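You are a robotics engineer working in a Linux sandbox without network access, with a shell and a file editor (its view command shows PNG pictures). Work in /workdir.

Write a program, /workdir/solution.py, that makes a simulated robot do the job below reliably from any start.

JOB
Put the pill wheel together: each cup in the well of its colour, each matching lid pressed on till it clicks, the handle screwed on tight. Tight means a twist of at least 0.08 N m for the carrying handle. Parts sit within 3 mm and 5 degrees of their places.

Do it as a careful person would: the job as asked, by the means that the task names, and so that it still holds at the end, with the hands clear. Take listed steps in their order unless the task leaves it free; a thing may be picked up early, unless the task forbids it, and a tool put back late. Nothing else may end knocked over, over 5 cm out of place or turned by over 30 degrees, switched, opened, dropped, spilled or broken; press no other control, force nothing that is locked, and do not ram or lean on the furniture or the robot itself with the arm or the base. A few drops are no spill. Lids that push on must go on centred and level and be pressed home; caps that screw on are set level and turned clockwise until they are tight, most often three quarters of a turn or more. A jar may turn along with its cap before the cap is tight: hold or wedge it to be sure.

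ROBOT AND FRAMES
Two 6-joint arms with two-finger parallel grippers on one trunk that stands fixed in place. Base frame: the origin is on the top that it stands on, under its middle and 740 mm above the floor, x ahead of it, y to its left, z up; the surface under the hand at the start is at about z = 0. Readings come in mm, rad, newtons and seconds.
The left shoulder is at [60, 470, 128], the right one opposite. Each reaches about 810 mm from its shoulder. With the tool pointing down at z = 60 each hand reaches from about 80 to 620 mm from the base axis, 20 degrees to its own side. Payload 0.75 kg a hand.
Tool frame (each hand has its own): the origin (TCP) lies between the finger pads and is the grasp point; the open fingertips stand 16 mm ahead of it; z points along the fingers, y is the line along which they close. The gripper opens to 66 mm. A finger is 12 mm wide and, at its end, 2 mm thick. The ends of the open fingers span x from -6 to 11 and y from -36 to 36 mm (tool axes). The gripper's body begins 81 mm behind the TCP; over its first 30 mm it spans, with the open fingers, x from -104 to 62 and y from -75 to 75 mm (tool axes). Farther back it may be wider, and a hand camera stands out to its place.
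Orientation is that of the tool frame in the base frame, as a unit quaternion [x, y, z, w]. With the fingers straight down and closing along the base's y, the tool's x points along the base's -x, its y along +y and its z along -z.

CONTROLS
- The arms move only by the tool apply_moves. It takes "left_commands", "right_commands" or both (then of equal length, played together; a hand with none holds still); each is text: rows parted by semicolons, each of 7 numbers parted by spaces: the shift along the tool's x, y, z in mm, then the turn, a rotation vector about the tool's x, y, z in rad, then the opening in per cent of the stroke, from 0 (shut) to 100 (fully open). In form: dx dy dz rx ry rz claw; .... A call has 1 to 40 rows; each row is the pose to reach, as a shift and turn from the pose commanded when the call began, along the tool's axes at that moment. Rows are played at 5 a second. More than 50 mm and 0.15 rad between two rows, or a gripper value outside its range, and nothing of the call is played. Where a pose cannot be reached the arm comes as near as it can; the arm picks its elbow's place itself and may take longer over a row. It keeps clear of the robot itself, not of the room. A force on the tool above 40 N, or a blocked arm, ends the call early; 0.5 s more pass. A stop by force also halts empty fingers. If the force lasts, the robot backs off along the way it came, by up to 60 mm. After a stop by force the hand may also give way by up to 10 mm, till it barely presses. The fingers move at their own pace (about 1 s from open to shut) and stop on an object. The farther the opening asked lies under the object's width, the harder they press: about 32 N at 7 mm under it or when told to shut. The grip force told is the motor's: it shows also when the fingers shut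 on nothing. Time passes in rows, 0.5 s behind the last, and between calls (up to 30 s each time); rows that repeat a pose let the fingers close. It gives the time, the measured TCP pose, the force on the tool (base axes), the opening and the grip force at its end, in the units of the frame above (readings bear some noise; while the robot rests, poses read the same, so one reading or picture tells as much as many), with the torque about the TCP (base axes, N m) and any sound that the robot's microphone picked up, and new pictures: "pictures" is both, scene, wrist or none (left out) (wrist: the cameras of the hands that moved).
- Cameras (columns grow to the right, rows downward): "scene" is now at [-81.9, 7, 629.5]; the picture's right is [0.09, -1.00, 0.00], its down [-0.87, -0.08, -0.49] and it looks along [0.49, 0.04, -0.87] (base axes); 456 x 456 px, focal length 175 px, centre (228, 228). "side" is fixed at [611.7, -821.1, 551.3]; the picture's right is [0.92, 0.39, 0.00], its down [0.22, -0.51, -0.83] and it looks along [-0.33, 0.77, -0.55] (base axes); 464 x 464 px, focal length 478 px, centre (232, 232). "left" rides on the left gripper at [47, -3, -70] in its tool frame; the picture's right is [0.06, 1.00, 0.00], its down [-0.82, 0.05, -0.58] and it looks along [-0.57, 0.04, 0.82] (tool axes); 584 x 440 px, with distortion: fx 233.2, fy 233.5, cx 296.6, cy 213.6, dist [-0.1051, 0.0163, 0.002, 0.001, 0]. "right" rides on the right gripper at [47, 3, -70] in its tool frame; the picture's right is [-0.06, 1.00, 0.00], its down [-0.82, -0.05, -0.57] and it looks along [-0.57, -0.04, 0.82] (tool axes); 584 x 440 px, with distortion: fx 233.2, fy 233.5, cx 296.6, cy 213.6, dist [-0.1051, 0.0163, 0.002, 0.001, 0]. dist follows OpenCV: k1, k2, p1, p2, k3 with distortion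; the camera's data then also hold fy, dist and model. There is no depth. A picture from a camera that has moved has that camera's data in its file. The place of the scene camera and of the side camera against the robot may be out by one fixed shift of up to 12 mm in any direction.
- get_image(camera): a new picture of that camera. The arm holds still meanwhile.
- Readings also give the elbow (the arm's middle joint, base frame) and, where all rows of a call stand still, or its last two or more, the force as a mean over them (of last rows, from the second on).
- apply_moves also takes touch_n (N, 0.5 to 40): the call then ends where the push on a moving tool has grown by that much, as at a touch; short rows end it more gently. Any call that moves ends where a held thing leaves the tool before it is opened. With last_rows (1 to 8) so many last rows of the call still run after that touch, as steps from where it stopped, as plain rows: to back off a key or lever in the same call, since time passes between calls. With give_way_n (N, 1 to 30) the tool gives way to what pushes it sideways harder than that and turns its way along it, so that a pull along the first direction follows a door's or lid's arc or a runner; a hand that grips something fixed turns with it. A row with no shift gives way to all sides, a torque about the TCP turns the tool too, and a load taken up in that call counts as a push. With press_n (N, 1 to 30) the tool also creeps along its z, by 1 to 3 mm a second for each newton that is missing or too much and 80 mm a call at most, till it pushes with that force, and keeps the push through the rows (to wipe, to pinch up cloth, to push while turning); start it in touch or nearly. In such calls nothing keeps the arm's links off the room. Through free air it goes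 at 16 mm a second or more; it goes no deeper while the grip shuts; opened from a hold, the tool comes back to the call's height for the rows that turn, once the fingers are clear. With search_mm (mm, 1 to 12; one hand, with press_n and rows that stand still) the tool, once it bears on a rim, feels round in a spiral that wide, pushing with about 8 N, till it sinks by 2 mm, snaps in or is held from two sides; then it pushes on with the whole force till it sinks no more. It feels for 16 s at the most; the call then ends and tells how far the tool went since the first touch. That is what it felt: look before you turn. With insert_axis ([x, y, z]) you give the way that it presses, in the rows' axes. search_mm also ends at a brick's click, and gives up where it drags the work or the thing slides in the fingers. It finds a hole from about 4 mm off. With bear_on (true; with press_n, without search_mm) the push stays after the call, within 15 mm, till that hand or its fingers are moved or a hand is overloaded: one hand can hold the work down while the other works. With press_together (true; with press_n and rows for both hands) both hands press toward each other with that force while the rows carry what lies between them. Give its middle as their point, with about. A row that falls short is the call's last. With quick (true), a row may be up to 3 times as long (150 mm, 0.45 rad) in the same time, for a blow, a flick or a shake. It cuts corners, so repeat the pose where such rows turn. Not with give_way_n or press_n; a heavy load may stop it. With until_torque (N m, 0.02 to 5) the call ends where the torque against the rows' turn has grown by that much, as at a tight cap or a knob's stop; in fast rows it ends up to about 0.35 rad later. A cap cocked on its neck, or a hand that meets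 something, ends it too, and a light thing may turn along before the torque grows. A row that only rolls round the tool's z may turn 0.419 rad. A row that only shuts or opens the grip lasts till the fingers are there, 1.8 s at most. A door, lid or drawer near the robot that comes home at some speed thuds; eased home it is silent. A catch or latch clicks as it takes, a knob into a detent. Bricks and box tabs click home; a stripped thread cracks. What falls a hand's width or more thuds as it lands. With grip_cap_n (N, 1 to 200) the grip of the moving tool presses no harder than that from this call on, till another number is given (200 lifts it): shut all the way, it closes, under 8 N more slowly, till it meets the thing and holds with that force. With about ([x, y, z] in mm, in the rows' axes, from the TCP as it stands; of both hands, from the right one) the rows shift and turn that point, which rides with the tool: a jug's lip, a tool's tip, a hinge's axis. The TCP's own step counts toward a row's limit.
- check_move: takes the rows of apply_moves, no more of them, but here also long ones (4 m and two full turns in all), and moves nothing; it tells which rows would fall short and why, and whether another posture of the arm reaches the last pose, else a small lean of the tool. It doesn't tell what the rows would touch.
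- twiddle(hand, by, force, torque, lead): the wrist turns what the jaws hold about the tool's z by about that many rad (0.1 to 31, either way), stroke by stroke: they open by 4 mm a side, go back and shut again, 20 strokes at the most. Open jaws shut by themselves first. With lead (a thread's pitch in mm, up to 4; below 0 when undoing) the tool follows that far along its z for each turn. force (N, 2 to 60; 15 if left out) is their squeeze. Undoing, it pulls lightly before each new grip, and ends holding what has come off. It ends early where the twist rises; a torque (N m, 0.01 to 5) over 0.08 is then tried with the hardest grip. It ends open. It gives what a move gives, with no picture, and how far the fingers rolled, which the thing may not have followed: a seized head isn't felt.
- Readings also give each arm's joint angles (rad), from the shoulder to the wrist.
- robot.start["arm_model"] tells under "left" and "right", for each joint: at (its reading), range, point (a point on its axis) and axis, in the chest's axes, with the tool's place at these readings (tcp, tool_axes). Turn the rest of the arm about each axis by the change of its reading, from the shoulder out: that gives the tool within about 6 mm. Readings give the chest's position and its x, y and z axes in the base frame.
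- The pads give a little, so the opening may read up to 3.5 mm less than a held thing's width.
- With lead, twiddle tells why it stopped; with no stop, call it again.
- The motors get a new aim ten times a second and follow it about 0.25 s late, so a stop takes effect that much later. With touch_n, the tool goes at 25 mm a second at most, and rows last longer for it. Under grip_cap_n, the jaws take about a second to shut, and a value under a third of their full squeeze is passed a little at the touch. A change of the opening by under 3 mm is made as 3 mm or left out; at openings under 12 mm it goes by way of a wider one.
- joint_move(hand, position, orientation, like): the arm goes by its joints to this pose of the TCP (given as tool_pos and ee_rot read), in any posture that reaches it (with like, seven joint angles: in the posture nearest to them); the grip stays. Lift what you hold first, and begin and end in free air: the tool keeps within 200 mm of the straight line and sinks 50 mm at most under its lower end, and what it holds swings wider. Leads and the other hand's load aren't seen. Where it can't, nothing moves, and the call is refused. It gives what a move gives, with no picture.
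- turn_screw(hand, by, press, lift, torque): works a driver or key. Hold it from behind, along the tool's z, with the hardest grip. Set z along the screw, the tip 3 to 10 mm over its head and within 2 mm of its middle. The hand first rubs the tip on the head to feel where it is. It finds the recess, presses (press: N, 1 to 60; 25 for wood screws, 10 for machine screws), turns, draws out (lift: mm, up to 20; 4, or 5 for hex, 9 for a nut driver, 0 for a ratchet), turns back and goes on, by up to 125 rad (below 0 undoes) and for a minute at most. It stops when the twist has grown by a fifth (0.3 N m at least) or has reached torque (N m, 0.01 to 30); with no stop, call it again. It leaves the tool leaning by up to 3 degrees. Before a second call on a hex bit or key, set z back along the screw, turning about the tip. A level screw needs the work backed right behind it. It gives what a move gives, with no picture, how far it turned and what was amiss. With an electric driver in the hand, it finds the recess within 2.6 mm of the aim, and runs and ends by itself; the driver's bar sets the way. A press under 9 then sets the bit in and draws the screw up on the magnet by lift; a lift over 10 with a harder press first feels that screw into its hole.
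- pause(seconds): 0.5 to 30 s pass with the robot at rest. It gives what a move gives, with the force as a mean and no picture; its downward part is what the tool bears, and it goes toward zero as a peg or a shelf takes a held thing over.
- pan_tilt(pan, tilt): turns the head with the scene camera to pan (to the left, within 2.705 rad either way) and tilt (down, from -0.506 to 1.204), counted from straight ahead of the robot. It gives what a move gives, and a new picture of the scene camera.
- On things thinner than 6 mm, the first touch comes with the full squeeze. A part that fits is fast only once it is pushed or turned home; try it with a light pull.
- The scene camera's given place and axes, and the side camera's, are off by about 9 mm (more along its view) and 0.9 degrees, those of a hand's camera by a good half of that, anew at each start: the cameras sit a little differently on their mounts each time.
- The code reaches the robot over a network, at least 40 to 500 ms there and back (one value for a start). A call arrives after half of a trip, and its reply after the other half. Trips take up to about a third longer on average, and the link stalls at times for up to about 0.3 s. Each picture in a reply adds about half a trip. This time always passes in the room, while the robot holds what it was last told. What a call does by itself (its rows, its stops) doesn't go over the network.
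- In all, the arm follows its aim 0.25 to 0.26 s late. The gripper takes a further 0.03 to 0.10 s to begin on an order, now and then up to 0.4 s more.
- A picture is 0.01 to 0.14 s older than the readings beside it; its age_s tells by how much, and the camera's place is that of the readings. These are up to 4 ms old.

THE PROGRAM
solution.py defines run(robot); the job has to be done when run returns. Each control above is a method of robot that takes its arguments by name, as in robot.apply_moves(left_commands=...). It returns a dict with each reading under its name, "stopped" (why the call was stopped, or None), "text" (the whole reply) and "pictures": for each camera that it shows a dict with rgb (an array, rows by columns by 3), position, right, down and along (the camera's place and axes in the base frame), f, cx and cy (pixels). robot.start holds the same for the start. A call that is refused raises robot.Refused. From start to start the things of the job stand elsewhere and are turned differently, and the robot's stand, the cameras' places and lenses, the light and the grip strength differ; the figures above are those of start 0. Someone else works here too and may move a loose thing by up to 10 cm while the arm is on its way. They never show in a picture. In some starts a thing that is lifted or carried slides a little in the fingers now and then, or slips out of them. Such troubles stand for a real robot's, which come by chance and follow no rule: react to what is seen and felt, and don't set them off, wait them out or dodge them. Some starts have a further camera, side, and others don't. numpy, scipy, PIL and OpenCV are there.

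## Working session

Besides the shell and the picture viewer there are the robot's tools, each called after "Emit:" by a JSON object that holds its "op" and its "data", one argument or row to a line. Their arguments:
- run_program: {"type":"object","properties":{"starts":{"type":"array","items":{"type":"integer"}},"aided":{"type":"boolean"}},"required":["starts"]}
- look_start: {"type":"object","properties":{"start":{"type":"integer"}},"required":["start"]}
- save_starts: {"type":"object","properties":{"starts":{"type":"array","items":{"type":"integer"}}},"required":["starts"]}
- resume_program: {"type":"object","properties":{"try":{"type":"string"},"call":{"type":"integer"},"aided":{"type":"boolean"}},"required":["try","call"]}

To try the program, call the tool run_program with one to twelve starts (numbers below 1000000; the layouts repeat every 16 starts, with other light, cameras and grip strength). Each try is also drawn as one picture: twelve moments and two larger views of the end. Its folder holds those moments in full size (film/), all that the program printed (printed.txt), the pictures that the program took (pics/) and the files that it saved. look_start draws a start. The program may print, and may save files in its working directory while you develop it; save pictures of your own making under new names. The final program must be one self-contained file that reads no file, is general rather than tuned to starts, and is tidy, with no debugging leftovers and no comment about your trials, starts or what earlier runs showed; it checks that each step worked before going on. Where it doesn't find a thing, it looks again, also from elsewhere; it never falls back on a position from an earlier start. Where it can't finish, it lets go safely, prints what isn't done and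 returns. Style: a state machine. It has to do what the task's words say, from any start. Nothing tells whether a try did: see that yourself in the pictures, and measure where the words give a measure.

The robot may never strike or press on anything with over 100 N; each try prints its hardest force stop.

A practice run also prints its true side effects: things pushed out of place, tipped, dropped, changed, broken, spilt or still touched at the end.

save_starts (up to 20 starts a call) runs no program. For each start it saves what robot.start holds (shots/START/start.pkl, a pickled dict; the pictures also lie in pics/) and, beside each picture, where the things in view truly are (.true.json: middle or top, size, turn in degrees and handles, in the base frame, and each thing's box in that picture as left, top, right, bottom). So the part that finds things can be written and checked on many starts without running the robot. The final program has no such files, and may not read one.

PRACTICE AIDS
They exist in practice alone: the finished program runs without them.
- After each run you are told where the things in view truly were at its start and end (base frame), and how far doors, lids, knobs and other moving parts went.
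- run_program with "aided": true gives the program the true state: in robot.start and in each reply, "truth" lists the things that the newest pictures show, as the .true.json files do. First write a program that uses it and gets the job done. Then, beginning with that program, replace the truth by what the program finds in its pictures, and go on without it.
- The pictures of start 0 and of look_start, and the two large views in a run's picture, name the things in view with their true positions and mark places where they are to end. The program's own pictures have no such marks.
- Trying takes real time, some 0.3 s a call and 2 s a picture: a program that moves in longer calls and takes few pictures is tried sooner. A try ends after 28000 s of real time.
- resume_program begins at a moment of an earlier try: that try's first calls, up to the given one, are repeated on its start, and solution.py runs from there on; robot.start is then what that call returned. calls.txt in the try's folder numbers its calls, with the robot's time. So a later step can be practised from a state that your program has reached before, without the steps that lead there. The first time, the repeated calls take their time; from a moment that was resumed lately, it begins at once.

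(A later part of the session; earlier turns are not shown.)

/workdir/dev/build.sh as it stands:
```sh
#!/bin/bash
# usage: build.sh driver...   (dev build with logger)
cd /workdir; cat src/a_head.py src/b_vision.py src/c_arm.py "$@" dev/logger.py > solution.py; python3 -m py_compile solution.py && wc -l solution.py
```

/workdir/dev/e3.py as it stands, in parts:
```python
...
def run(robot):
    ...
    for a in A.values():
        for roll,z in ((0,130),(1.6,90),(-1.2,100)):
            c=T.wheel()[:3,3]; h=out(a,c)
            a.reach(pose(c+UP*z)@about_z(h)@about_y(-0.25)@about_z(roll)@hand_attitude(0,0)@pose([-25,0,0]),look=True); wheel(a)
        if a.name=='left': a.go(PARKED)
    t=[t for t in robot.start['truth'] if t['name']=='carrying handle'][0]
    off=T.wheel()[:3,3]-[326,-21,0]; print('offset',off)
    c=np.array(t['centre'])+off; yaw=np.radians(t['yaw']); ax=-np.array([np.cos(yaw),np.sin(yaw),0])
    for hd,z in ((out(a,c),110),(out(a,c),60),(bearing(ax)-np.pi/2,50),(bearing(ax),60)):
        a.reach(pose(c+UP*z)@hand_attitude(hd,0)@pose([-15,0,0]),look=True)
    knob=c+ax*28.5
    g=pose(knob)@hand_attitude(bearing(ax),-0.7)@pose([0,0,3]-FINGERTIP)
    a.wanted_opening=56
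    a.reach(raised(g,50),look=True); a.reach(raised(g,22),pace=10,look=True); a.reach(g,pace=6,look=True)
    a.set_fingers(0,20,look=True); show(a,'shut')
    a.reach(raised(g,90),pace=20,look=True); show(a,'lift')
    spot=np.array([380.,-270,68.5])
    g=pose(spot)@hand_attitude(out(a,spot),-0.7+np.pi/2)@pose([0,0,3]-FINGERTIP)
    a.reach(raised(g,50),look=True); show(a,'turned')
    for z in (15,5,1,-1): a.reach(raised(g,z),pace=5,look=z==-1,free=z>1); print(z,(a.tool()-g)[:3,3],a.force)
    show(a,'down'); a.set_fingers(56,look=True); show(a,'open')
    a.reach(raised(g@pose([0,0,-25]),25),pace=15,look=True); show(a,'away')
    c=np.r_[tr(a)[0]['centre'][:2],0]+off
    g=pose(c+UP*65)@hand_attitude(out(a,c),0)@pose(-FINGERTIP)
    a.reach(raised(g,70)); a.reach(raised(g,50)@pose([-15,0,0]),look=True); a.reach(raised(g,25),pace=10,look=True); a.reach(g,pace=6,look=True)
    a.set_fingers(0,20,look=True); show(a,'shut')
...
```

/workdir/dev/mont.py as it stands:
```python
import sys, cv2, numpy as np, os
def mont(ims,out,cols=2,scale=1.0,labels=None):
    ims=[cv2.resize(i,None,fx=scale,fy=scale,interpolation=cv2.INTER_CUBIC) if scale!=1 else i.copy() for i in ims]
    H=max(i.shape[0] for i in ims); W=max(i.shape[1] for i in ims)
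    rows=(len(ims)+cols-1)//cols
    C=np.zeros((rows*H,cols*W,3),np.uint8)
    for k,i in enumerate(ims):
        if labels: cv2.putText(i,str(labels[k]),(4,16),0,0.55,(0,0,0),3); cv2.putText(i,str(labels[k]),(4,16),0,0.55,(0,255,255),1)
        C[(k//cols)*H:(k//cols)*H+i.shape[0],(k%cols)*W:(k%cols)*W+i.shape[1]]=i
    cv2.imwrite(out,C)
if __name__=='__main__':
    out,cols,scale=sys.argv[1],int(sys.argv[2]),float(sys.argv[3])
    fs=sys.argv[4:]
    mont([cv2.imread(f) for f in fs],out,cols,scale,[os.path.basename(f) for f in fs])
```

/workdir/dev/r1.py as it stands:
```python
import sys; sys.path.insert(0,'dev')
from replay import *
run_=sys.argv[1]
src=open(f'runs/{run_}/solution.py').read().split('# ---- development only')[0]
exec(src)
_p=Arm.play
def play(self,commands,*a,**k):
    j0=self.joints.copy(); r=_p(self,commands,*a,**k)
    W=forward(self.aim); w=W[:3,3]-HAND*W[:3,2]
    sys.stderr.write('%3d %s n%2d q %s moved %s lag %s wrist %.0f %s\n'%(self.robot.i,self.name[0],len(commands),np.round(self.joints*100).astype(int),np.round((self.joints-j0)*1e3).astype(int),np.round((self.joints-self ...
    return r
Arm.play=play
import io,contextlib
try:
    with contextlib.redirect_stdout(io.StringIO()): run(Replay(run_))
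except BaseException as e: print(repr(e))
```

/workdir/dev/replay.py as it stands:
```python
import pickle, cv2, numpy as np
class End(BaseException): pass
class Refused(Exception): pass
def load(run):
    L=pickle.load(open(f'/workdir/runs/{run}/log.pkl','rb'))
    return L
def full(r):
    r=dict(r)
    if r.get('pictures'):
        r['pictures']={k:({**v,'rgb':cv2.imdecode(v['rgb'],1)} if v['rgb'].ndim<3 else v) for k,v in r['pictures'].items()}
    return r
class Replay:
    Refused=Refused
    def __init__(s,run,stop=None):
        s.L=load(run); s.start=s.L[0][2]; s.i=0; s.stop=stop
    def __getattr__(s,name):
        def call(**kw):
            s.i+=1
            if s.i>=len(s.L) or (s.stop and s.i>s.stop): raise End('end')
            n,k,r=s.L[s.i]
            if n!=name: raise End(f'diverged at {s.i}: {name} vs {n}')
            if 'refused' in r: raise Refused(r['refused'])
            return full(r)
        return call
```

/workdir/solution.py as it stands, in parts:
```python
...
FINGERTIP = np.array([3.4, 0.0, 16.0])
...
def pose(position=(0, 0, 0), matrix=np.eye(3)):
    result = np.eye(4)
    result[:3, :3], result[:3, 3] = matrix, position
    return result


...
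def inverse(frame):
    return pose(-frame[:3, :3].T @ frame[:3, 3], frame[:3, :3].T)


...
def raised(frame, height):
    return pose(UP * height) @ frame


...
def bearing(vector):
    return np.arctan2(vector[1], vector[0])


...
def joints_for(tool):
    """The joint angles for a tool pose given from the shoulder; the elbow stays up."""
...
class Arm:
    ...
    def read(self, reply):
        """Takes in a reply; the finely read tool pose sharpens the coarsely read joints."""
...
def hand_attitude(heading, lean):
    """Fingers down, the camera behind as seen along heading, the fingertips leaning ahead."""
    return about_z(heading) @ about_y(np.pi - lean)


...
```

```bash
cd /workdir && cat runs/009_start0/printed.txt | head -40; cd runs/009_start0/pics; F=($(ls *_right.png | sort)); echo ${#F[@]}; python3 /workdir/dev/mont.py /workdir/dev/a.png 4 0.8 ${F[@]:4:20}
```

```text
offset [3.3 1.9 0. ]
shut [([365.0, -295.0, 16.0], -134.0, 89, [-1.0, 33.0]), ([326.0, -21.0, 11.0], 100.0, 0, [0.0, 21.0])] 30.8 []
lift [([365.0, -294.0, 105.0], -106.0, 89, [88.0, 121.0]), ([326.0, -21.0, 11.0], 100.0, 0, [0.0, 21.0])] 30.8 []
turned [([374.0, -272.0, 95.0], -149.0, 2, [54.0, 135.0]), ([326.0, -21.0, 11.0], 100.0, 0, [0.0, 21.0])] 30.8 []
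Traceback (most recent call last):
  File "solution.py", line 815, in run
    _run(logged)
    ~~~~^^^^^^^^
  File "solution.py", line 765, in run
    for z in (15,5,1,-1): a.reach(raised(g,z),pace=5,look=z==-1,free=z>1); print(z,(a.tool()-g)[:3,3],a.force)
                          ~~~~~~~^^^^^^^^^^^^^^^^^^^^^^^^^^^^^^^^^^^^^^^^
  File "solution.py", line 619, in reach
    self.go(self.solve(tool), **options)
    ~~~~~~~^^^^^^^^^^^^^^^^^^^^^^^^^^^^^
  File "solution.py", line 612, in go
    raise Interrupted(stopped)
<run_path>.Interrupted: out of reach

14
```

```bash
cd /workdir && python3 dev/r1.py 009_start0 2>&1 | tail -8; python3 -c "
import sys; sys.path.insert(0,'dev')
from replay import *
L=load('009_start0'); print(extra if 0 else L[-1][2]['text'][:400])"
```

```text
 15 r n 9 q [ 83  54 148 -46 171 -59] moved [ 259  396 -446 -401  614  321] lag [-4  6  7  6 -3 -4] wrist 486 
 16 r n 6 q [ 83  58 151 -47 165 -56] moved [  2  41  30  -7 -65  24] lag [-3  4  0  3 -1 -7] wrist 479 
 17 r n 8 q [ 83  62 153 -47 160 -54] moved [  1  37  18   0 -48  27] lag [-1  2  3 -2 -2 -2] wrist 477 
 18 r n 4 q [ 83  62 153 -47 160 -54] moved [0 5 1 2 0 0] lag [-1  7  4  0 -2 -2] wrist 477 
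 19 r n 9 q [ 83  49 143 -48 181 -64] moved [   0 -133  -97   -9  211 -105] lag [ 1 41 12  3 -5 -3] wrist 495 
 20 r n19 q [ 58 -30 248  -9  11   4] moved [ -251  -784  1041   384 -1705   676] lag [  6  24  -1 -30  11  32] wrist 253 
 22 r n69 q [ 57 -19 254 305   9 306] moved [  -8  109   62 3148  -17 3026] lag [0 0 0 0 0 0] wrist 236 out of reach
Interrupted('out of reach')
t: 87.9
left_tool_pos: [354.8, 470.3, 255.6]
left_ee_rot: [0.0, 0.998, 0.001, 0.071]
left_contact_force: [3.4, -0.2, 0.3]
left_torque: [-0.02, -0.06, -0.01]
left_gripper_width: 66.1
left_gripper_force: 0.1
left_joint angles: [0.0, -0.302, 0.0, 1.803, -0.002, 1.501, 0.0]
left_elbow: [27.0, 470.1, 431.8]
right_tool_pos: [369.7, -267.5, 95.9]
right_ee_rot: [-0.329, 0.843, 0.09, 0.417]
right_contact_f
```

View /workdir/dev/a.png

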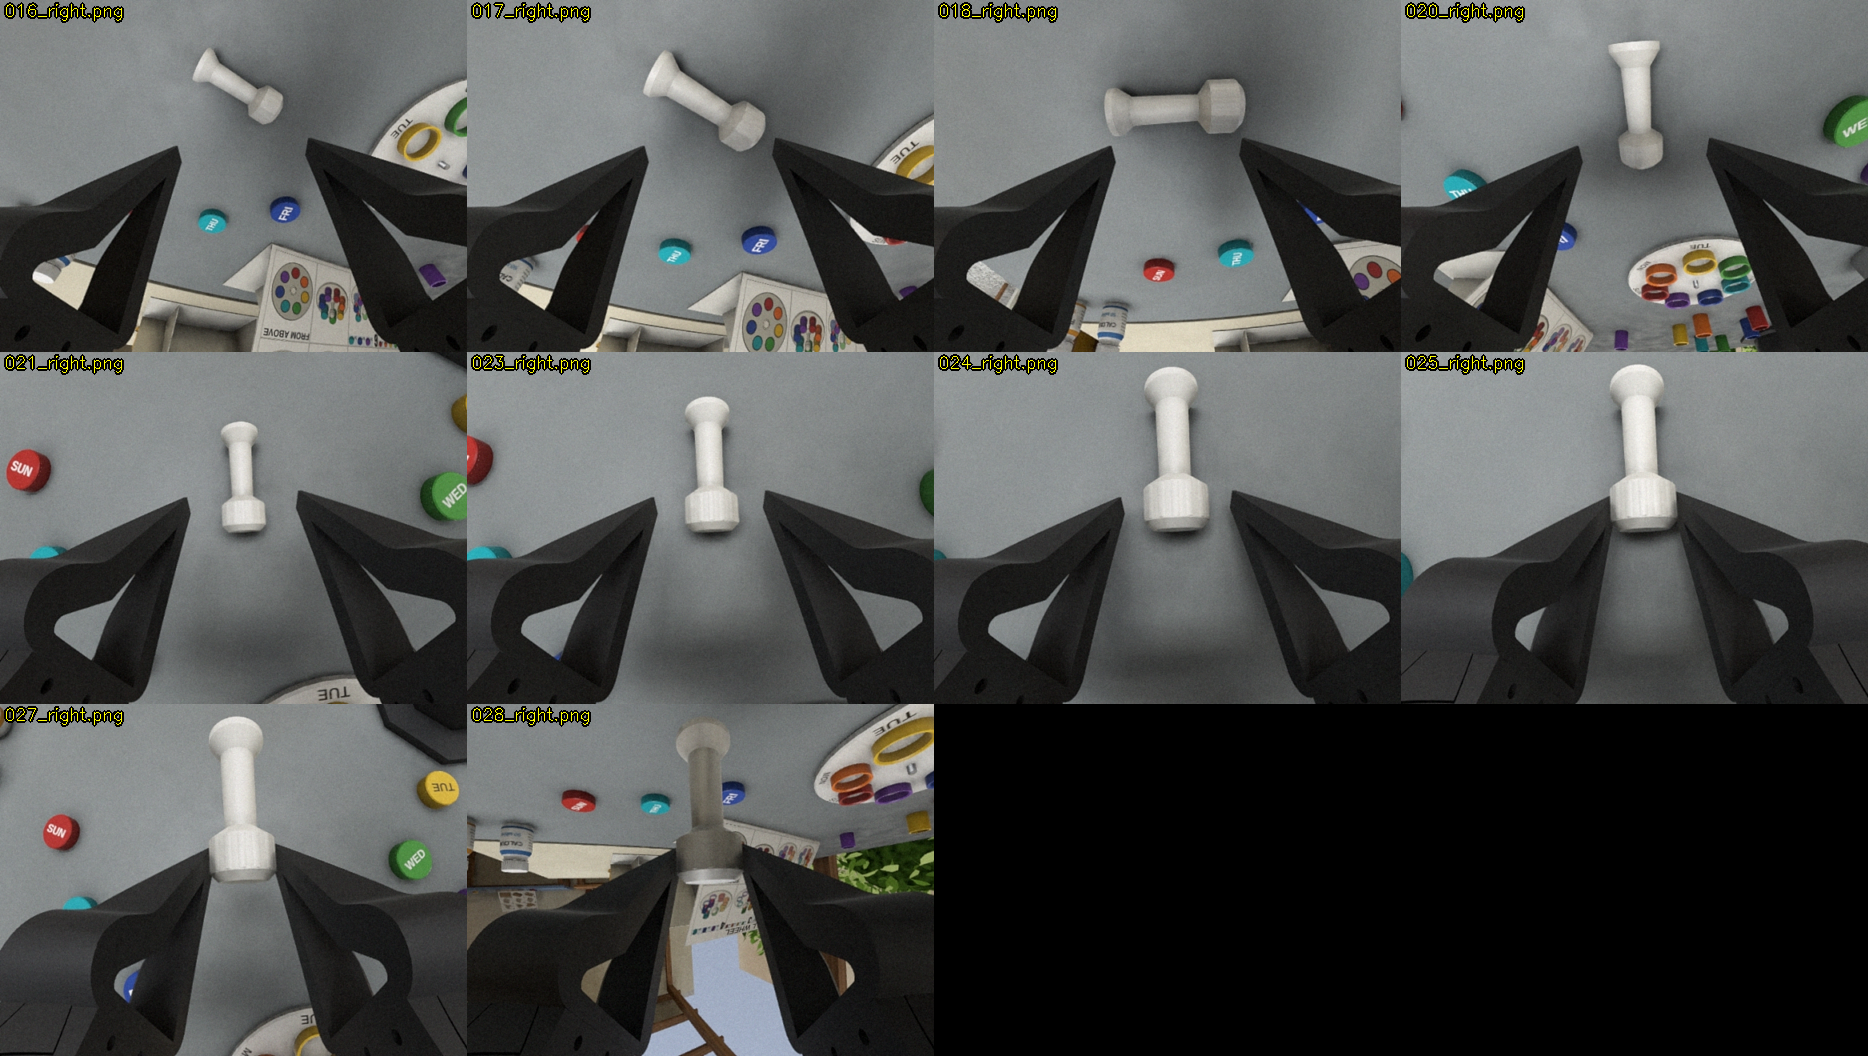

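```bash
cd /workdir && sed -i 's/spot=np.array(\[380.,-270,68.5\])/spot=np.array([500.,-60,68.5]); spot=np.array([470.,-255,68.5])/; s/hand_attitude(out(a,spot),-0.7+np.pi\/2)/hand_attitude(out(a,spot)+1.3,-0.7+np.pi\/2)/; s/for hd,z in ((out(a,c),110),(out(a,c),60),(bearing(ax)-np.pi\/2,50),(bearing(ax),60)):/for hd,z in ((out(a,c),110),):/' dev/e3.py && dev/build.sh dev/e3.py && python3 - <<'E'
exec(open('/workdir/solution.py').read())
spot=np.array([470.,-255,68.5]); sh=pose([60,-470,128])
for d in (0,1.3,-1.3):
  for z in (0,50):
    g=raised(pose(spot)@hand_attitude(bearing(spot-sh[:3,3])+d,-0.7+np.pi/2)@pose([0,0,3]-FINGERTIP),z)
    print(joints_for(inverse(sh)@g).round(2))
E
```

```text
819 solution.py
[ 0.5  0.1  2.2  3.1  0.1 -3.1]
[ 0.5 -0.   2.2 -0.   0.1  0. ]
[ 0.1  0.5  1.6  0.9  1.3 -2.1]
[ 0.1  0.4  1.6  0.9  1.4 -1.9]
[ 0.8  0.5  1.6 -0.9  1.3  2.1]
[ 0.8  0.4  1.6 -0.9  1.4  1.9]
```

Emit:
{"op": "run_program", "data": {
  "starts": [0],
  "aided": true
}}

```text
start 0: the program ran to its end; ended at 62 s after 16 calls; force stops 0; side effects: none; picture: runs/010_start0/film.png
truly, at the start (base frame, mm): pill wheel middle [326.0, -21.0, 11.0], turned 100.0 degrees; pill cup middle [188.0, 183.0, 20.0], turned -118.0 degrees; pill cup middle [310.0, 187.0, 20.0], turned -37.0 degrees; pill cup middle [361.0, 253.0, 20.0], turned 29.0 degrees; pill cup middle [239.0, 414.0, 20.0], turned 25.0 degrees; pill cup middle [303.0, 379.0, 20.0], turned 116.0 degrees; pill cup middle [188.0, 265.0, 20.0], turned -61.0 degrees; pill cup middle [516.0, 275.0, 20.0], turned -74.0 degrees; pill cup lid middle [579.0, -352.0, 7.0], turned 150.0 degrees; pill cup lid middle [144.0, -125.0, 7.0], turned -174.0 degrees; pill cup lid middle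 [127.0, -333.0, 7.0], turned -3.0 degrees; pill cup lid middle [187.0, -256.0, 7.0], turned -150.0 degrees; pill cup lid middle [555.0, -250.0, 7.0], turned 178.0 degrees; pill cup lid middle [487.0, -164.0, 7.0], turned -168.0 degrees; pill cup lid middle [118.0, -194.0, 7.0], turned -10.0 degrees; carrying handle middle [366.0, -295.0, 16.0], turned -96.0 degrees
truly, at the end (base frame, mm): pill wheel middle [326.0, -21.0, 11.0], turned 100.0 degrees; pill cup middle [188.0, 183.0, 20.0], turned -118.0 degrees; pill cup middle [310.0, 187.0, 20.0], turned -37.0 degrees; pill cup middle [361.0, 253.0, 20.0], turned 29.0 degrees; pill cup middle [239.0, 414.0, 20.0], turned 25.0 degrees; pill cup middle [303.0, 379.0, 20.0], turned 116.0 degrees; pill cup middle [188.0, 265.0, 20.0], turned -61.0 degrees; pill cup middle [516.0, 275.0, 20.0], turned -74.0 degrees; pill cup lid middle [579.0, -352.0, 7.0], turned 150.0 degrees; pill cup lid middle [144.0, -125.0, 7.0], turned -174.0 degrees; pill cup lid middle [127.0, -333.0, 7.0], turned -3.0 degrees; pill cup lid middle [187.0, -256.0, 7.0], turned -150.0 degrees; pill cup lid middle [555.0, -250.0, 7.0], turned 178.0 degrees; pill cup lid middle [487.0, -164.0, 7.0], turned -168.0 degrees; pill cup lid middle [118.0, -194.0, 7.0], turned -10.0 degrees; carrying handle middle [348.0, -307.0, 16.0], turned 168.0 degrees
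offset [2.8 1.6 0. ]
shut [([365.0, -295.0, 16.0], -155.0, 89, [-1.0, 33.0]), ([326.0, -21.0, 11.0], 100.0, 0, [0.0, 21.0])] 30.8 []
Traceback (most recent call last):
  File "solution.py", line 815, in run
    _run(logged)
    ~~~~^^^^^^^^
  File "solution.py", line 761, in run
    a.reach(raised(g,90),pace=20,look=True); show(a,'lift')
    ~~~~~~~^^^^^^^^^^^^^^^^^^^^^^^^^^^^^^^^
  File "solution.py", line 619, in reach
    self.go(self.solve(tool), **options)
    ~~~~~~~^^^^^^^^^^^^^^^^^^^^^^^^^^^^^
  File "solution.py", line 612, in go
    raise Interrupted(stopped)
<run_path>.Interrupted: stopped in row 8 (right hand): the held thing left the tool; the commanded pose is now the measured one
```

```bash
cd /workdir && cat runs/010_start0/printed.txt | head -32; cd runs/010_start0/pics; F=($(ls *_right.png | sort)); echo ${#F[@]}; python3 /workdir/dev/mont.py /workdir/dev/a.png 4 0.8 ${F[@]:10:20}
```

```text
offset [2.8 1.6 0. ]
shut [([365.0, -295.0, 16.0], -155.0, 89, [-1.0, 33.0]), ([326.0, -21.0, 11.0], 100.0, 0, [0.0, 21.0])] 30.8 []
Traceback (most recent call last):
  File "solution.py", line 815, in run
    _run(logged)
    ~~~~^^^^^^^^
  File "solution.py", line 761, in run
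    a.reach(raised(g,90),pace=20,look=True); show(a,'lift')
    ~~~~~~~^^^^^^^^^^^^^^^^^^^^^^^^^^^^^^^^
  File "solution.py", line 619, in reach
    self.go(self.solve(tool), **options)
    ~~~~~~~^^^^^^^^^^^^^^^^^^^^^^^^^^^^^
  File "solution.py", line 612, in go
    raise Interrupted(stopped)
<run_path>.Interrupted: stopped in row 8 (right hand): the held thing left the tool; the commanded pose is now the measured one

10Traceback (most recent call last):
  File "/workdir/dev/mont.py", line 14, in <module>
    mont([cv2.imread(f) for f in fs],out,cols,scale,[os.path.basename(f) for f in fs])
    ~~~~^^^^^^^^^^^^^^^^^^^^^^^^^^^^^^^^^^^^^^^^^^^^^^^^^^^^^^^^^^^^^^^^^^^^^^^^^^^^^^
  File "/workdir/dev/mont.py", line 4, in mont
    H=max(i.shape[0] for i in ims); W=max(i.shape[1] for i in ims)
ValueError: max() iterable argument is empty
```

Emit:
{"op": "run_program", "data": {
  "starts": [0],
  "aided": true
}}

```text
start 0: the program ran to its end; ended at 174 s after 80 calls; force stops 0; side effects: none; picture: runs/011_start0/film.png
truly, at the start (base frame, mm): pill wheel middle [326.0, -21.0, 11.0], turned 100.0 degrees; pill cup middle [188.0, 183.0, 20.0], turned -118.0 degrees; pill cup middle [310.0, 187.0, 20.0], turned -37.0 degrees; pill cup middle [361.0, 253.0, 20.0], turned 29.0 degrees; pill cup middle [239.0, 414.0, 20.0], turned 25.0 degrees; pill cup middle [303.0, 379.0, 20.0], turned 116.0 degrees; pill cup middle [188.0, 265.0, 20.0], turned -61.0 degrees; pill cup middle [516.0, 275.0, 20.0], turned -74.0 degrees; pill cup lid middle [579.0, -352.0, 7.0], turned 150.0 degrees; pill cup lid middle [144.0, -125.0, 7.0], turned -174.0 degrees; pill cup lid middle [127.0, -333.0, 7.0], turned -3.0 degrees; pill cup lid middle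 [187.0, -256.0, 7.0], turned -150.0 degrees; pill cup lid middle [555.0, -250.0, 7.0], turned 178.0 degrees; pill cup lid middle [487.0, -164.0, 7.0], turned -168.0 degrees; pill cup lid middle [118.0, -194.0, 7.0], turned -10.0 degrees; carrying handle middle [366.0, -295.0, 16.0], turned -96.0 degrees
truly, at the end (base frame, mm): pill wheel middle [323.0, -22.0, 11.0], turned 101.0 degrees; pill cup middle [188.0, 183.0, 20.0], turned -118.0 degrees; pill cup middle [310.0, 187.0, 20.0], turned -37.0 degrees; pill cup middle [361.0, 253.0, 20.0], turned 29.0 degrees; pill cup middle [239.0, 414.0, 20.0], turned 25.0 degrees; pill cup middle [303.0, 379.0, 20.0], turned 116.0 degrees; pill cup middle [188.0, 265.0, 20.0], turned -61.0 degrees; pill cup middle [516.0, 275.0, 20.0], turned -74.0 degrees; pill cup lid middle [579.0, -352.0, 7.0], turned 150.0 degrees; pill cup lid middle [144.0, -125.0, 7.0], turned -174.0 degrees; pill cup lid middle [127.0, -333.0, 7.0], turned -3.0 degrees; pill cup lid middle [187.0, -256.0, 7.0], turned -150.0 degrees; pill cup lid middle [555.0, -250.0, 7.0], turned 178.0 degrees; pill cup lid middle [487.0, -164.0, 7.0], turned -168.0 degrees; pill cup lid middle [118.0, -194.0, 7.0], turned -10.0 degrees; carrying handle middle [323.0, -22.0, 52.0], turned 149.0 degrees
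 lag -9.2 z 1.0 [1.6 3.  8.3] 0.01 []
6 lag -13.5 z 0.9 [1.2 1.7 5.1] 0.06 []
7 lag -10.5 z 0.9 [3.1 2.5 5.3] 0.05 []
8 lag -10.3 z 0.8 [2.2 1.9 5.3] 0.01  [([324.0, -22.0, 53.0], 39.0, 0, [13.0, 93.0]), ([324.0, -22.0, 11.0], 101.0, 0, [0.0, 21.0])] 30.1 []
9 lag -10.5 z 0.8 [ 3.7  3.3 10. ] 0.02 []
10 lag -9.4 z 0.8 [1.1 0.5 5.8] 0.08 []
11 lag -8.7 z 0.6 [3.  2.5 7.9] 0.06 []
12 lag -6.4 z 0.6 [2.9 1.4 5.6] 0.01  [([324.0, -22.0, 53.0], 6.0, 0, [13.0, 93.0]), ([324.0, -22.0, 11.0], 101.0, 0, [0.0, 21.0])] 30.1 []
13 lag -7.3 z 0.5 [1.  2.8 6.2] 0.03 []
14 lag -7.2 z 0.7 [3.  4.7 5.9] 0.02 []
15 lag -6.1 z 0.7 [0.8 0.9 4.8] 0.02 []
16 lag -11.6 z 0.6 [4.  4.3 8.7] 0.02  [([323.0, -22.0, 52.0], -26.0, 0, [12.0, 92.0]), ([323.0, -22.0, 11.0], 101.0, 0, [0.0, 21.0])] 30.1 []
17 lag -5.7 z 0.4 [1.2 0.9 6. ] 0.04 []
18 lag -9.6 z 0.4 [3.7 4.  6. ] 0.07 []
19 lag -11.7 z 0.4 [3.6 4.1 6.1] -0.01 []
20 lag -8.3 z 0.3 [2.8 2.7 7.1] 0.04  [([323.0, -22.0, 52.0], -58.0, 0, [12.0, 92.0]), ([323.0, -22.0, 11.0], 101.0, 0, [0.0, 21.0])] 30.1 []
21 lag -10.2 z 0.2 [ 4.3  2.8 11.6] 0.02 []
22 lag -7.1 z 0.2 [1.9 1.4 8. ] 0.08 []
23 lag -9.7 z 0.1 [ 2.5  1.8 12.9] 0.04 []
24 lag -9.2 z -0.0 [2.2 0.3 9.8] 0.04  [([323.0, -22.0, 52.0], -90.0, 0, [12.0, 92.0]), ([323.0, -22.0, 11.0], 101.0, 0, [0.0, 21.0])] 30.1 []
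25 lag -4.6 z -0.0 [1.9 0.7 7.2] 0.08 []
26 lag -3.3 z -0.1 [ 1.7 -0.4  5. ] 0.0 []
27 lag -7.8 z -0.0 [3.  0.6 9. ] 0.02 []
28 lag -5.5 z -0.1 [ 0.6 -3.   5.1] 0.01  [([323.0, -22.0, 52.0], -122.0, 0, [12.0, 92.0]), ([323.0, -22.0, 11.0], 101.0, 0, [0.0, 21.0])] 30.1 []
29 lag -8.1 z -0.0 [ 0.8 -3.2  8.7] 0.03 []
30 lag -4.4 z -0.2 [ 1.3 -2.3 12.9] 0.02 []
31 lag -6.8 z -0.4 [ 1.6 -2.7 12.3] 0.02 []
32 lag -14.6 z -0.3 [ 0.2 -2.9  8.4] 0.03  [([323.0, -22.0, 52.0], -154.0, 0, [12.0, 92.0]), ([323.0, -22.0, 11.0], 101.0, 0, [0.0, 21.0])] 30.1 []
33 lag -11.3 z -0.4 [-1.5 -4.6  9.7] 0.05 []
34 lag -9.3 z -0.4 [ 0.  -4.7  9.6] 0.07 []
35 lag -6.4 z -0.4 [-0.7 -3.6  8.9] 0.03 []
36 lag -10.3 z -0.4 [-1.4 -4.2 10.2] 0.1  [([323.0, -22.0, 52.0], 174.0, 0, [12.0, 92.0]), ([323.0, -22.0, 11.0], 101.0, 0, [0.0, 21.0])] 30.1 []
37 lag -7.8 z -0.5 [-0.8 -4.7 11.8] 0.06 []
38 lag -7.4 z -0.5 [-1.5 -4.4  6.1] 0.05 []
39 lag -9.0 z -0.6 [ 0.6  0.8 14. ] -0.03 []
open [([323.0, -22.0, 52.0], 149.0, 0, [12.0, 92.0]), ([323.0, -22.0, 11.0], 101.0, 0, [0.0, 21.0])] 50.0 []
end [([323.0, -22.0, 52.0], 149.0, 0, [12.0, 92.0]), ([323.0, -22.0, 11.0], 101.0, 0, [0.0, 21.0])] 50.0 []
```

```bash
cd /workdir && cat runs/011_start0/printed.txt | head -32; cd runs/011_start0/pics; F=($(ls *_right.png | sort)); echo ${#F[@]}; python3 /workdir/dev/mont.py /workdir/dev/a.png 4 0.8 ${F[@]:10:20}
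```

```text
offset [3.1 1.7 0. ]
shut [([366.0, -295.0, 16.0], -111.0, 89, [-1.0, 32.0]), ([326.0, -21.0, 11.0], 100.0, 0, [0.0, 21.0])] 30.8 []
lift [([365.0, -297.0, 103.0], -77.0, 89, [87.0, 120.0]), ([326.0, -21.0, 11.0], 100.0, 0, [0.0, 21.0])] 30.8 []
turned [([466.0, -261.0, 88.0], -77.0, 1, [48.0, 129.0]), ([326.0, -21.0, 11.0], 100.0, 0, [0.0, 21.0])] 30.8 []
15 [ 0.3 -0.9 14.7] [0.5 0.2 0.9]
5 [ 0.1 -0.9  5.7] [0.4 0.4 1.1]
1 [-0.2 -1.   1.6] [-0.5 -0.2  3.4]
-1 [ 0.5 -0.2  1.5] [-0.2 -1.1  4.3]
down [([467.0, -259.0, 40.0], -78.0, 1, [0.0, 81.0]), ([326.0, -21.0, 11.0], 100.0, 0, [0.0, 21.0])] 30.8 []
open [([466.0, -258.0, 40.0], -78.0, 0, [0.0, 80.0]), ([326.0, -21.0, 11.0], 100.0, 0, [0.0, 21.0])] 55.6 []
away [([466.0, -258.0, 40.0], -78.0, 0, [0.0, 80.0]), ([326.0, -21.0, 11.0], 100.0, 0, [0.0, 21.0])] 55.6 []
shut [([466.0, -257.0, 40.0], -78.0, 0, [0.0, 80.0]), ([326.0, -21.0, 11.0], 100.0, 0, [0.0, 21.0])] 30.1 []
25 [-0.9 -0.5 24.4] [-3.4 -4.7 -1.8]
 [([323.0, -23.0, 76.0], 103.0, 0, [36.0, 116.0]), ([326.0, -21.0, 11.0], 100.0, 0, [0.0, 21.0])] 30.1 []
18 [ 0.6 -0.7 16.5] [-0.5  1.6  1.4]
 [([324.0, -23.0, 68.0], 103.0, 1, [28.0, 108.0]), ([326.0, -21.0, 11.0], 100.0, 0, [0.0, 21.0])] 30.1 []
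14 [-0.  -0.2 13.9] [0.5 1.1 1.4]
 [([324.0, -22.0, 66.0], 103.0, 0, [25.0, 106.0]), ([326.0, -21.0, 11.0], 100.0, 0, [0.0, 21.0])] 30.1 []
10 [0.3 0.4 8.3] [1.8 1.9 0.4]
 [([324.0, -22.0, 60.0], 103.0, 0, [20.0, 100.0]), ([326.0, -21.0, 11.0], 100.0, 0, [0.0, 21.0])] 30.1 []
6 [ 0.7 -0.   7.2] [ 0.  -1.7  1.2]
 [([324.0, -22.0, 59.0], 103.0, 0, [19.0, 99.0]), ([326.0, -21.0, 11.0], 100.0, 0, [0.0, 21.0])] 30.1 []
2 [0.6 0.4 2.2] [2.3 0.1 1. ]
 [([325.0, -21.0, 54.0], 103.0, 1, [14.0, 94.0]), ([325.0, -21.0, 11.0], 100.0, 0, [0.0, 21.0])] 30.1 []
-1 [0.3 0.8 1.2] [ 1.   1.2 11.4]
 [([324.0, -21.0, 53.0], 103.0, 0, [13.0, 93.0]), ([324.0, -21.0, 11.0], 100.0, 0, [0.0, 21.0])] 30.1 []
push [([324.0, -21.0, 53.0], 103.0, 0, [13.0, 93.0]), ([324.0, -21.0, 11.0], 100.0, 0, [0.0, 21.0])] 30.1 []
1 lag -9.3 z 1.1 [1.  0.1 7. ] 0.05 []
2 lag -11.5 z 1.0 [-0.3 -1.7  7.1] 0.01 []
3 lag -12.7 z 1.0 [-0.1 -2.7  7.6] 0.02 []
4 lag -10.6 z 1.1 [2.6 2.5 8. ] 0.05  [([324.0, -22.0, 53.0], 71.0, 0, [13.0, 93.0]), ([324.0, -21.0, 11.0], 100.0, 0, [0.0, 21.0])] 30.1 []
5 lag -9.2 z 1.0 [1.6 3.  8.3] 0.01 []
39
```

View /workdir/dev/a.png

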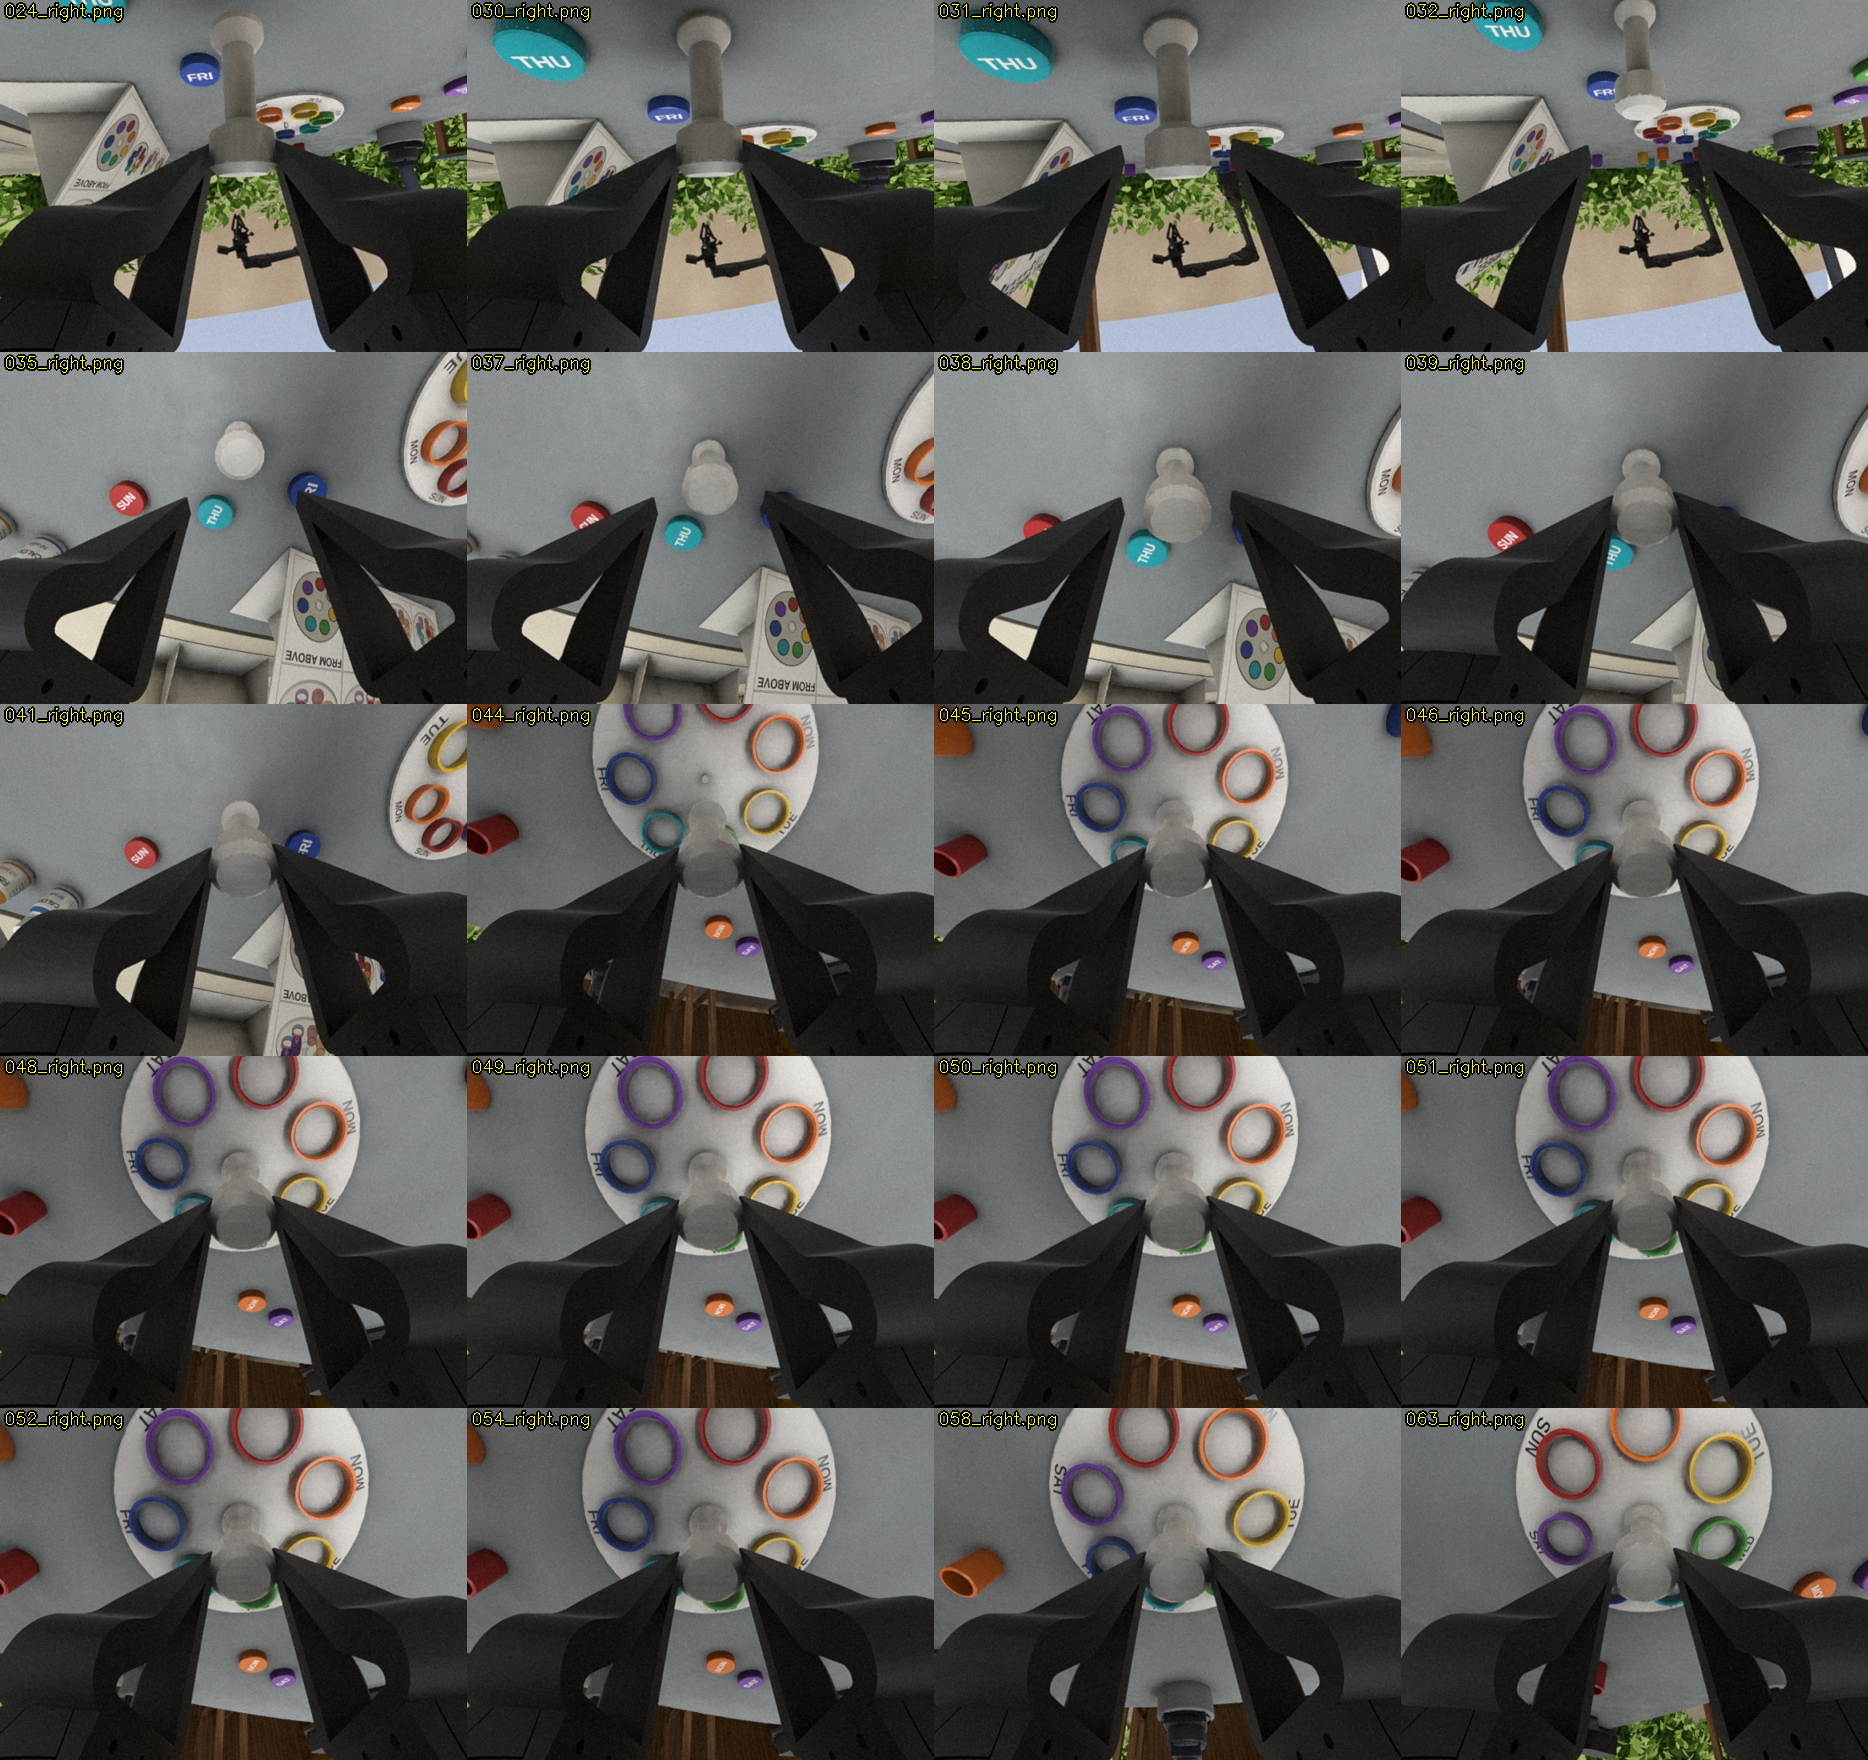

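```bash
cd /workdir && tail -4 runs/011_start0/calls.txt && cat > solution.py <<'E'
import numpy as np
def extra(r): return [l for l in r['text'].split('\n') if not l.startswith(('left_','right_','chest','head','t:','left joints','right joints'))]
def run(robot):
    print(list(robot.start.keys()))
    def rows(angles,claw,dz=0,**k): return robot.apply_moves(right_commands=';'.join('0 0 %f 0 0 %f %f'%(dz,a,claw) for a in angles),**k)
    def tr(r): return [(t['centre'][2],t['yaw']) for t in r.get('truth',[]) if t['name'] in('carrying handle','pill wheel')]
    for stroke in range(3):
        rows([0,0,0],75)
        r=rows(np.linspace(-0.35,-5.0,14),75); r=rows([0,0,0],0,grip_cap_n=200,pictures='wrist'); print('grip',r['right_gripper_width'],r['right_gripper_force'],tr(r))
        q0=r['right_joint angles'][6]; c=0
        step=0.5
        while c<4.9:
            r=rows(list(np.linspace(0,step,9)[1:]),0,until_torque=0.06,pictures='wrist'); c+=step
            print('%.2f lag %.0f'%(c,(r['right_joint angles'][6]-q0-c)*1e3),r['right_torque'][2],r['right_tool_pos'][2],r['right_contact_force'][2],tr(r),r['stopped'],extra(r))
            if r['stopped']: break
        if r['stopped']: break
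    q0=r['right_joint angles'][6]; c=0
    for k in range(22):
        d=0.01 if k<8 else 0.03
        r=rows([d,d],0,pictures='wrist' if k%2 else 'none'); c+=d
        print('%.2f got %.0f lag %.0f'%(c,(r['right_joint angles'][6]-q0)*1e3,(r['right_joint angles'][6]-q0-c)*1e3),r['right_torque'][2],r['right_contact_force'][2],r['right_gripper_width'],tr(r) if k%2 else '',r['stopped'],extra(r))
E
```

```text
77 169.9 s apply_moves
78 171.3 s apply_moves
79 172.9 s apply_moves
80 174.3 s apply_moves
```

Emit:
{"op": "resume_program", "data": {
  "try": "runs/011_start0",
  "call": 78,
  "aided": true
}}

```text
start 0: the program ran to its end; ended at 277 s after 58 calls; force stops 0; side effects: wheel handle is still touched; picture: runs/012_start0/film.png
truly, at the start (base frame, mm): pill wheel middle [326.0, -21.0, 11.0], turned 100.0 degrees; pill cup middle [188.0, 183.0, 20.0], turned -118.0 degrees; pill cup middle [310.0, 187.0, 20.0], turned -37.0 degrees; pill cup middle [361.0, 253.0, 20.0], turned 29.0 degrees; pill cup middle [239.0, 414.0, 20.0], turned 25.0 degrees; pill cup middle [303.0, 379.0, 20.0], turned 116.0 degrees; pill cup middle [188.0, 265.0, 20.0], turned -61.0 degrees; pill cup middle [516.0, 275.0, 20.0], turned -74.0 degrees; pill cup lid middle [579.0, -352.0, 7.0], turned 150.0 degrees; pill cup lid middle [144.0, -125.0, 7.0], turned -174.0 degrees; pill cup lid middle [127.0, -333.0, 7.0], turned -3.0 degrees; pill cup lid middle [187.0, -256.0, 7.0], turned -150.0 degrees; pill cup lid middle [555.0, -250.0, 7.0], turned 178.0 degrees; pill cup lid middle [487.0, -164.0, 7.0], turned -168.0 degrees; pill cup lid middle [118.0, -194.0, 7.0], turned -10.0 degrees; carrying handle middle [366.0, -295.0, 16.0], turned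 -96.0 degrees
truly, at the end (base frame, mm): pill wheel middle [315.0, -22.0, 11.0], turned 80.0 degrees; pill cup middle [188.0, 183.0, 20.0], turned -118.0 degrees; pill cup middle [310.0, 187.0, 20.0], turned -37.0 degrees; pill cup middle [361.0, 253.0, 20.0], turned 29.0 degrees; pill cup middle [239.0, 414.0, 20.0], turned 25.0 degrees; pill cup middle [303.0, 379.0, 20.0], turned 116.0 degrees; pill cup middle [188.0, 265.0, 20.0], turned -61.0 degrees; pill cup middle [516.0, 275.0, 20.0], turned -74.0 degrees; pill cup lid middle [579.0, -352.0, 7.0], turned 150.0 degrees; pill cup lid middle [144.0, -125.0, 7.0], turned -174.0 degrees; pill cup lid middle [127.0, -333.0, 7.0], turned -3.0 degrees; pill cup lid middle [187.0, -256.0, 7.0], turned -150.0 degrees; pill cup lid middle [555.0, -250.0, 7.0], turned 178.0 degrees; pill cup lid middle [487.0, -164.0, 7.0], turned -168.0 degrees; pill cup lid middle [118.0, -194.0, 7.0], turned -10.0 degrees; carrying handle middle [316.0, -21.0, 50.0], turned 83.0 degrees
11.0, 96.0), (51.0, 142.0)] None []
2.00 lag -13 0.02 80.1 0.8 [(11.0, 96.0), (50.0, 113.0)] None []
2.50 lag -11 0.02 80.0 3.5 [(11.0, 96.0), (50.0, 84.0)] None []
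3.00 lag -12 -0.01 79.9 0.4 [(11.0, 96.0), (50.0, 56.0)] None []
3.50 lag -11 0.02 79.7 3.0 [(11.0, 96.0), (50.0, 27.0)] None []
4.00 lag -11 0.04 79.8 -0.5 [(11.0, 96.0), (50.0, -2.0)] None []
4.50 lag -14 0.05 79.9 0.1 [(11.0, 96.0), (50.0, -30.0)] None []
5.00 lag -11 0.06 79.5 -0.2 [(11.0, 96.0), (50.0, -59.0)] None []
grip 30.4 32.0 [(11.0, 96.0), (50.0, -59.0)]
0.50 lag -12 0.05 79.4 3.0 [(11.0, 96.0), (50.0, -87.0)] None []
1.00 lag -11 0.05 79.4 0.8 [(11.0, 96.0), (50.0, -116.0)] None []
1.50 lag -10 0.02 79.3 0.7 [(11.0, 96.0), (50.0, -144.0)] None []
2.00 lag -11 0.05 79.0 0.2 [(11.0, 96.0), (49.0, -173.0)] None []
2.50 lag -11 0.03 79.1 3.0 [(11.0, 96.0), (50.0, 158.0)] None []
3.00 lag -12 0.03 79.2 1.7 [(11.0, 96.0), (50.0, 130.0)] None []
3.50 lag -174 -0.08 79.2 -1.1 [(11.0, 96.0), (50.0, 110.0)] stopped in row 6 (right hand): the torque grew by the amount asked; the commanded pose is now the measured one ['stopped in row 6 (right hand): the torque grew by the amount asked; the commanded pose is now the measured one']
0.01 got 0 lag -10 -0.04 -1.4 30.4  None []
0.02 got 6 lag -14 -0.05 -2.1 30.4 [(11.0, 95.0), (50.0, 110.0)] None []
0.03 got 9 lag -21 0.06 -0.6 30.4  None []
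0.04 got 14 lag -26 0.13 6.0 30.4 [(11.0, 95.0), (49.0, 110.0)] None []
0.05 got 30 lag -20 0.14 3.8 30.4  None []
0.06 got 35 lag -25 0.1 1.7 30.4 [(11.0, 95.0), (49.0, 108.0)] None []
0.07 got 49 lag -21 0.17 1.2 30.4  None []
0.08 got 54 lag -26 0.15 0.1 30.4 [(11.0, 95.0), (49.0, 107.0)] None []
0.11 got 89 lag -21 0.15 -2.1 30.4  None []
0.14 got 112 lag -28 0.17 -2.0 30.4 [(11.0, 92.0), (49.0, 104.0)] None []
0.17 got 145 lag -25 0.15 -2.0 30.4  None []
0.20 got 177 lag -23 0.17 -1.6 30.4 [(11.0, 92.0), (49.0, 101.0)] None []
0.23 got 203 lag -27 0.15 -1.6 30.4  None []
0.26 got 243 lag -17 0.04 -2.9 30.4 [(11.0, 90.0), (50.0, 97.0)] None []
0.29 got 266 lag -24 0.1 1.5 30.4  None []
0.32 got 294 lag -26 0.18 -0.2 30.4 [(11.0, 88.0), (49.0, 94.0)] None []
0.35 got 323 lag -27 0.12 -2.4 30.4  None []
0.38 got 353 lag -27 0.09 -1.5 30.4 [(11.0, 86.0), (50.0, 90.0)] None []
0.41 got 388 lag -22 0.11 -3.3 30.4  None []
0.44 got 416 lag -24 0.17 -0.5 30.4 [(11.0, 83.0), (50.0, 87.0)] None []
0.47 got 444 lag -26 0.13 -3.5 30.4  None []
0.50 got 479 lag -21 0.04 -1.8 30.4 [(11.0, 80.0), (50.0, 83.0)] None []
```

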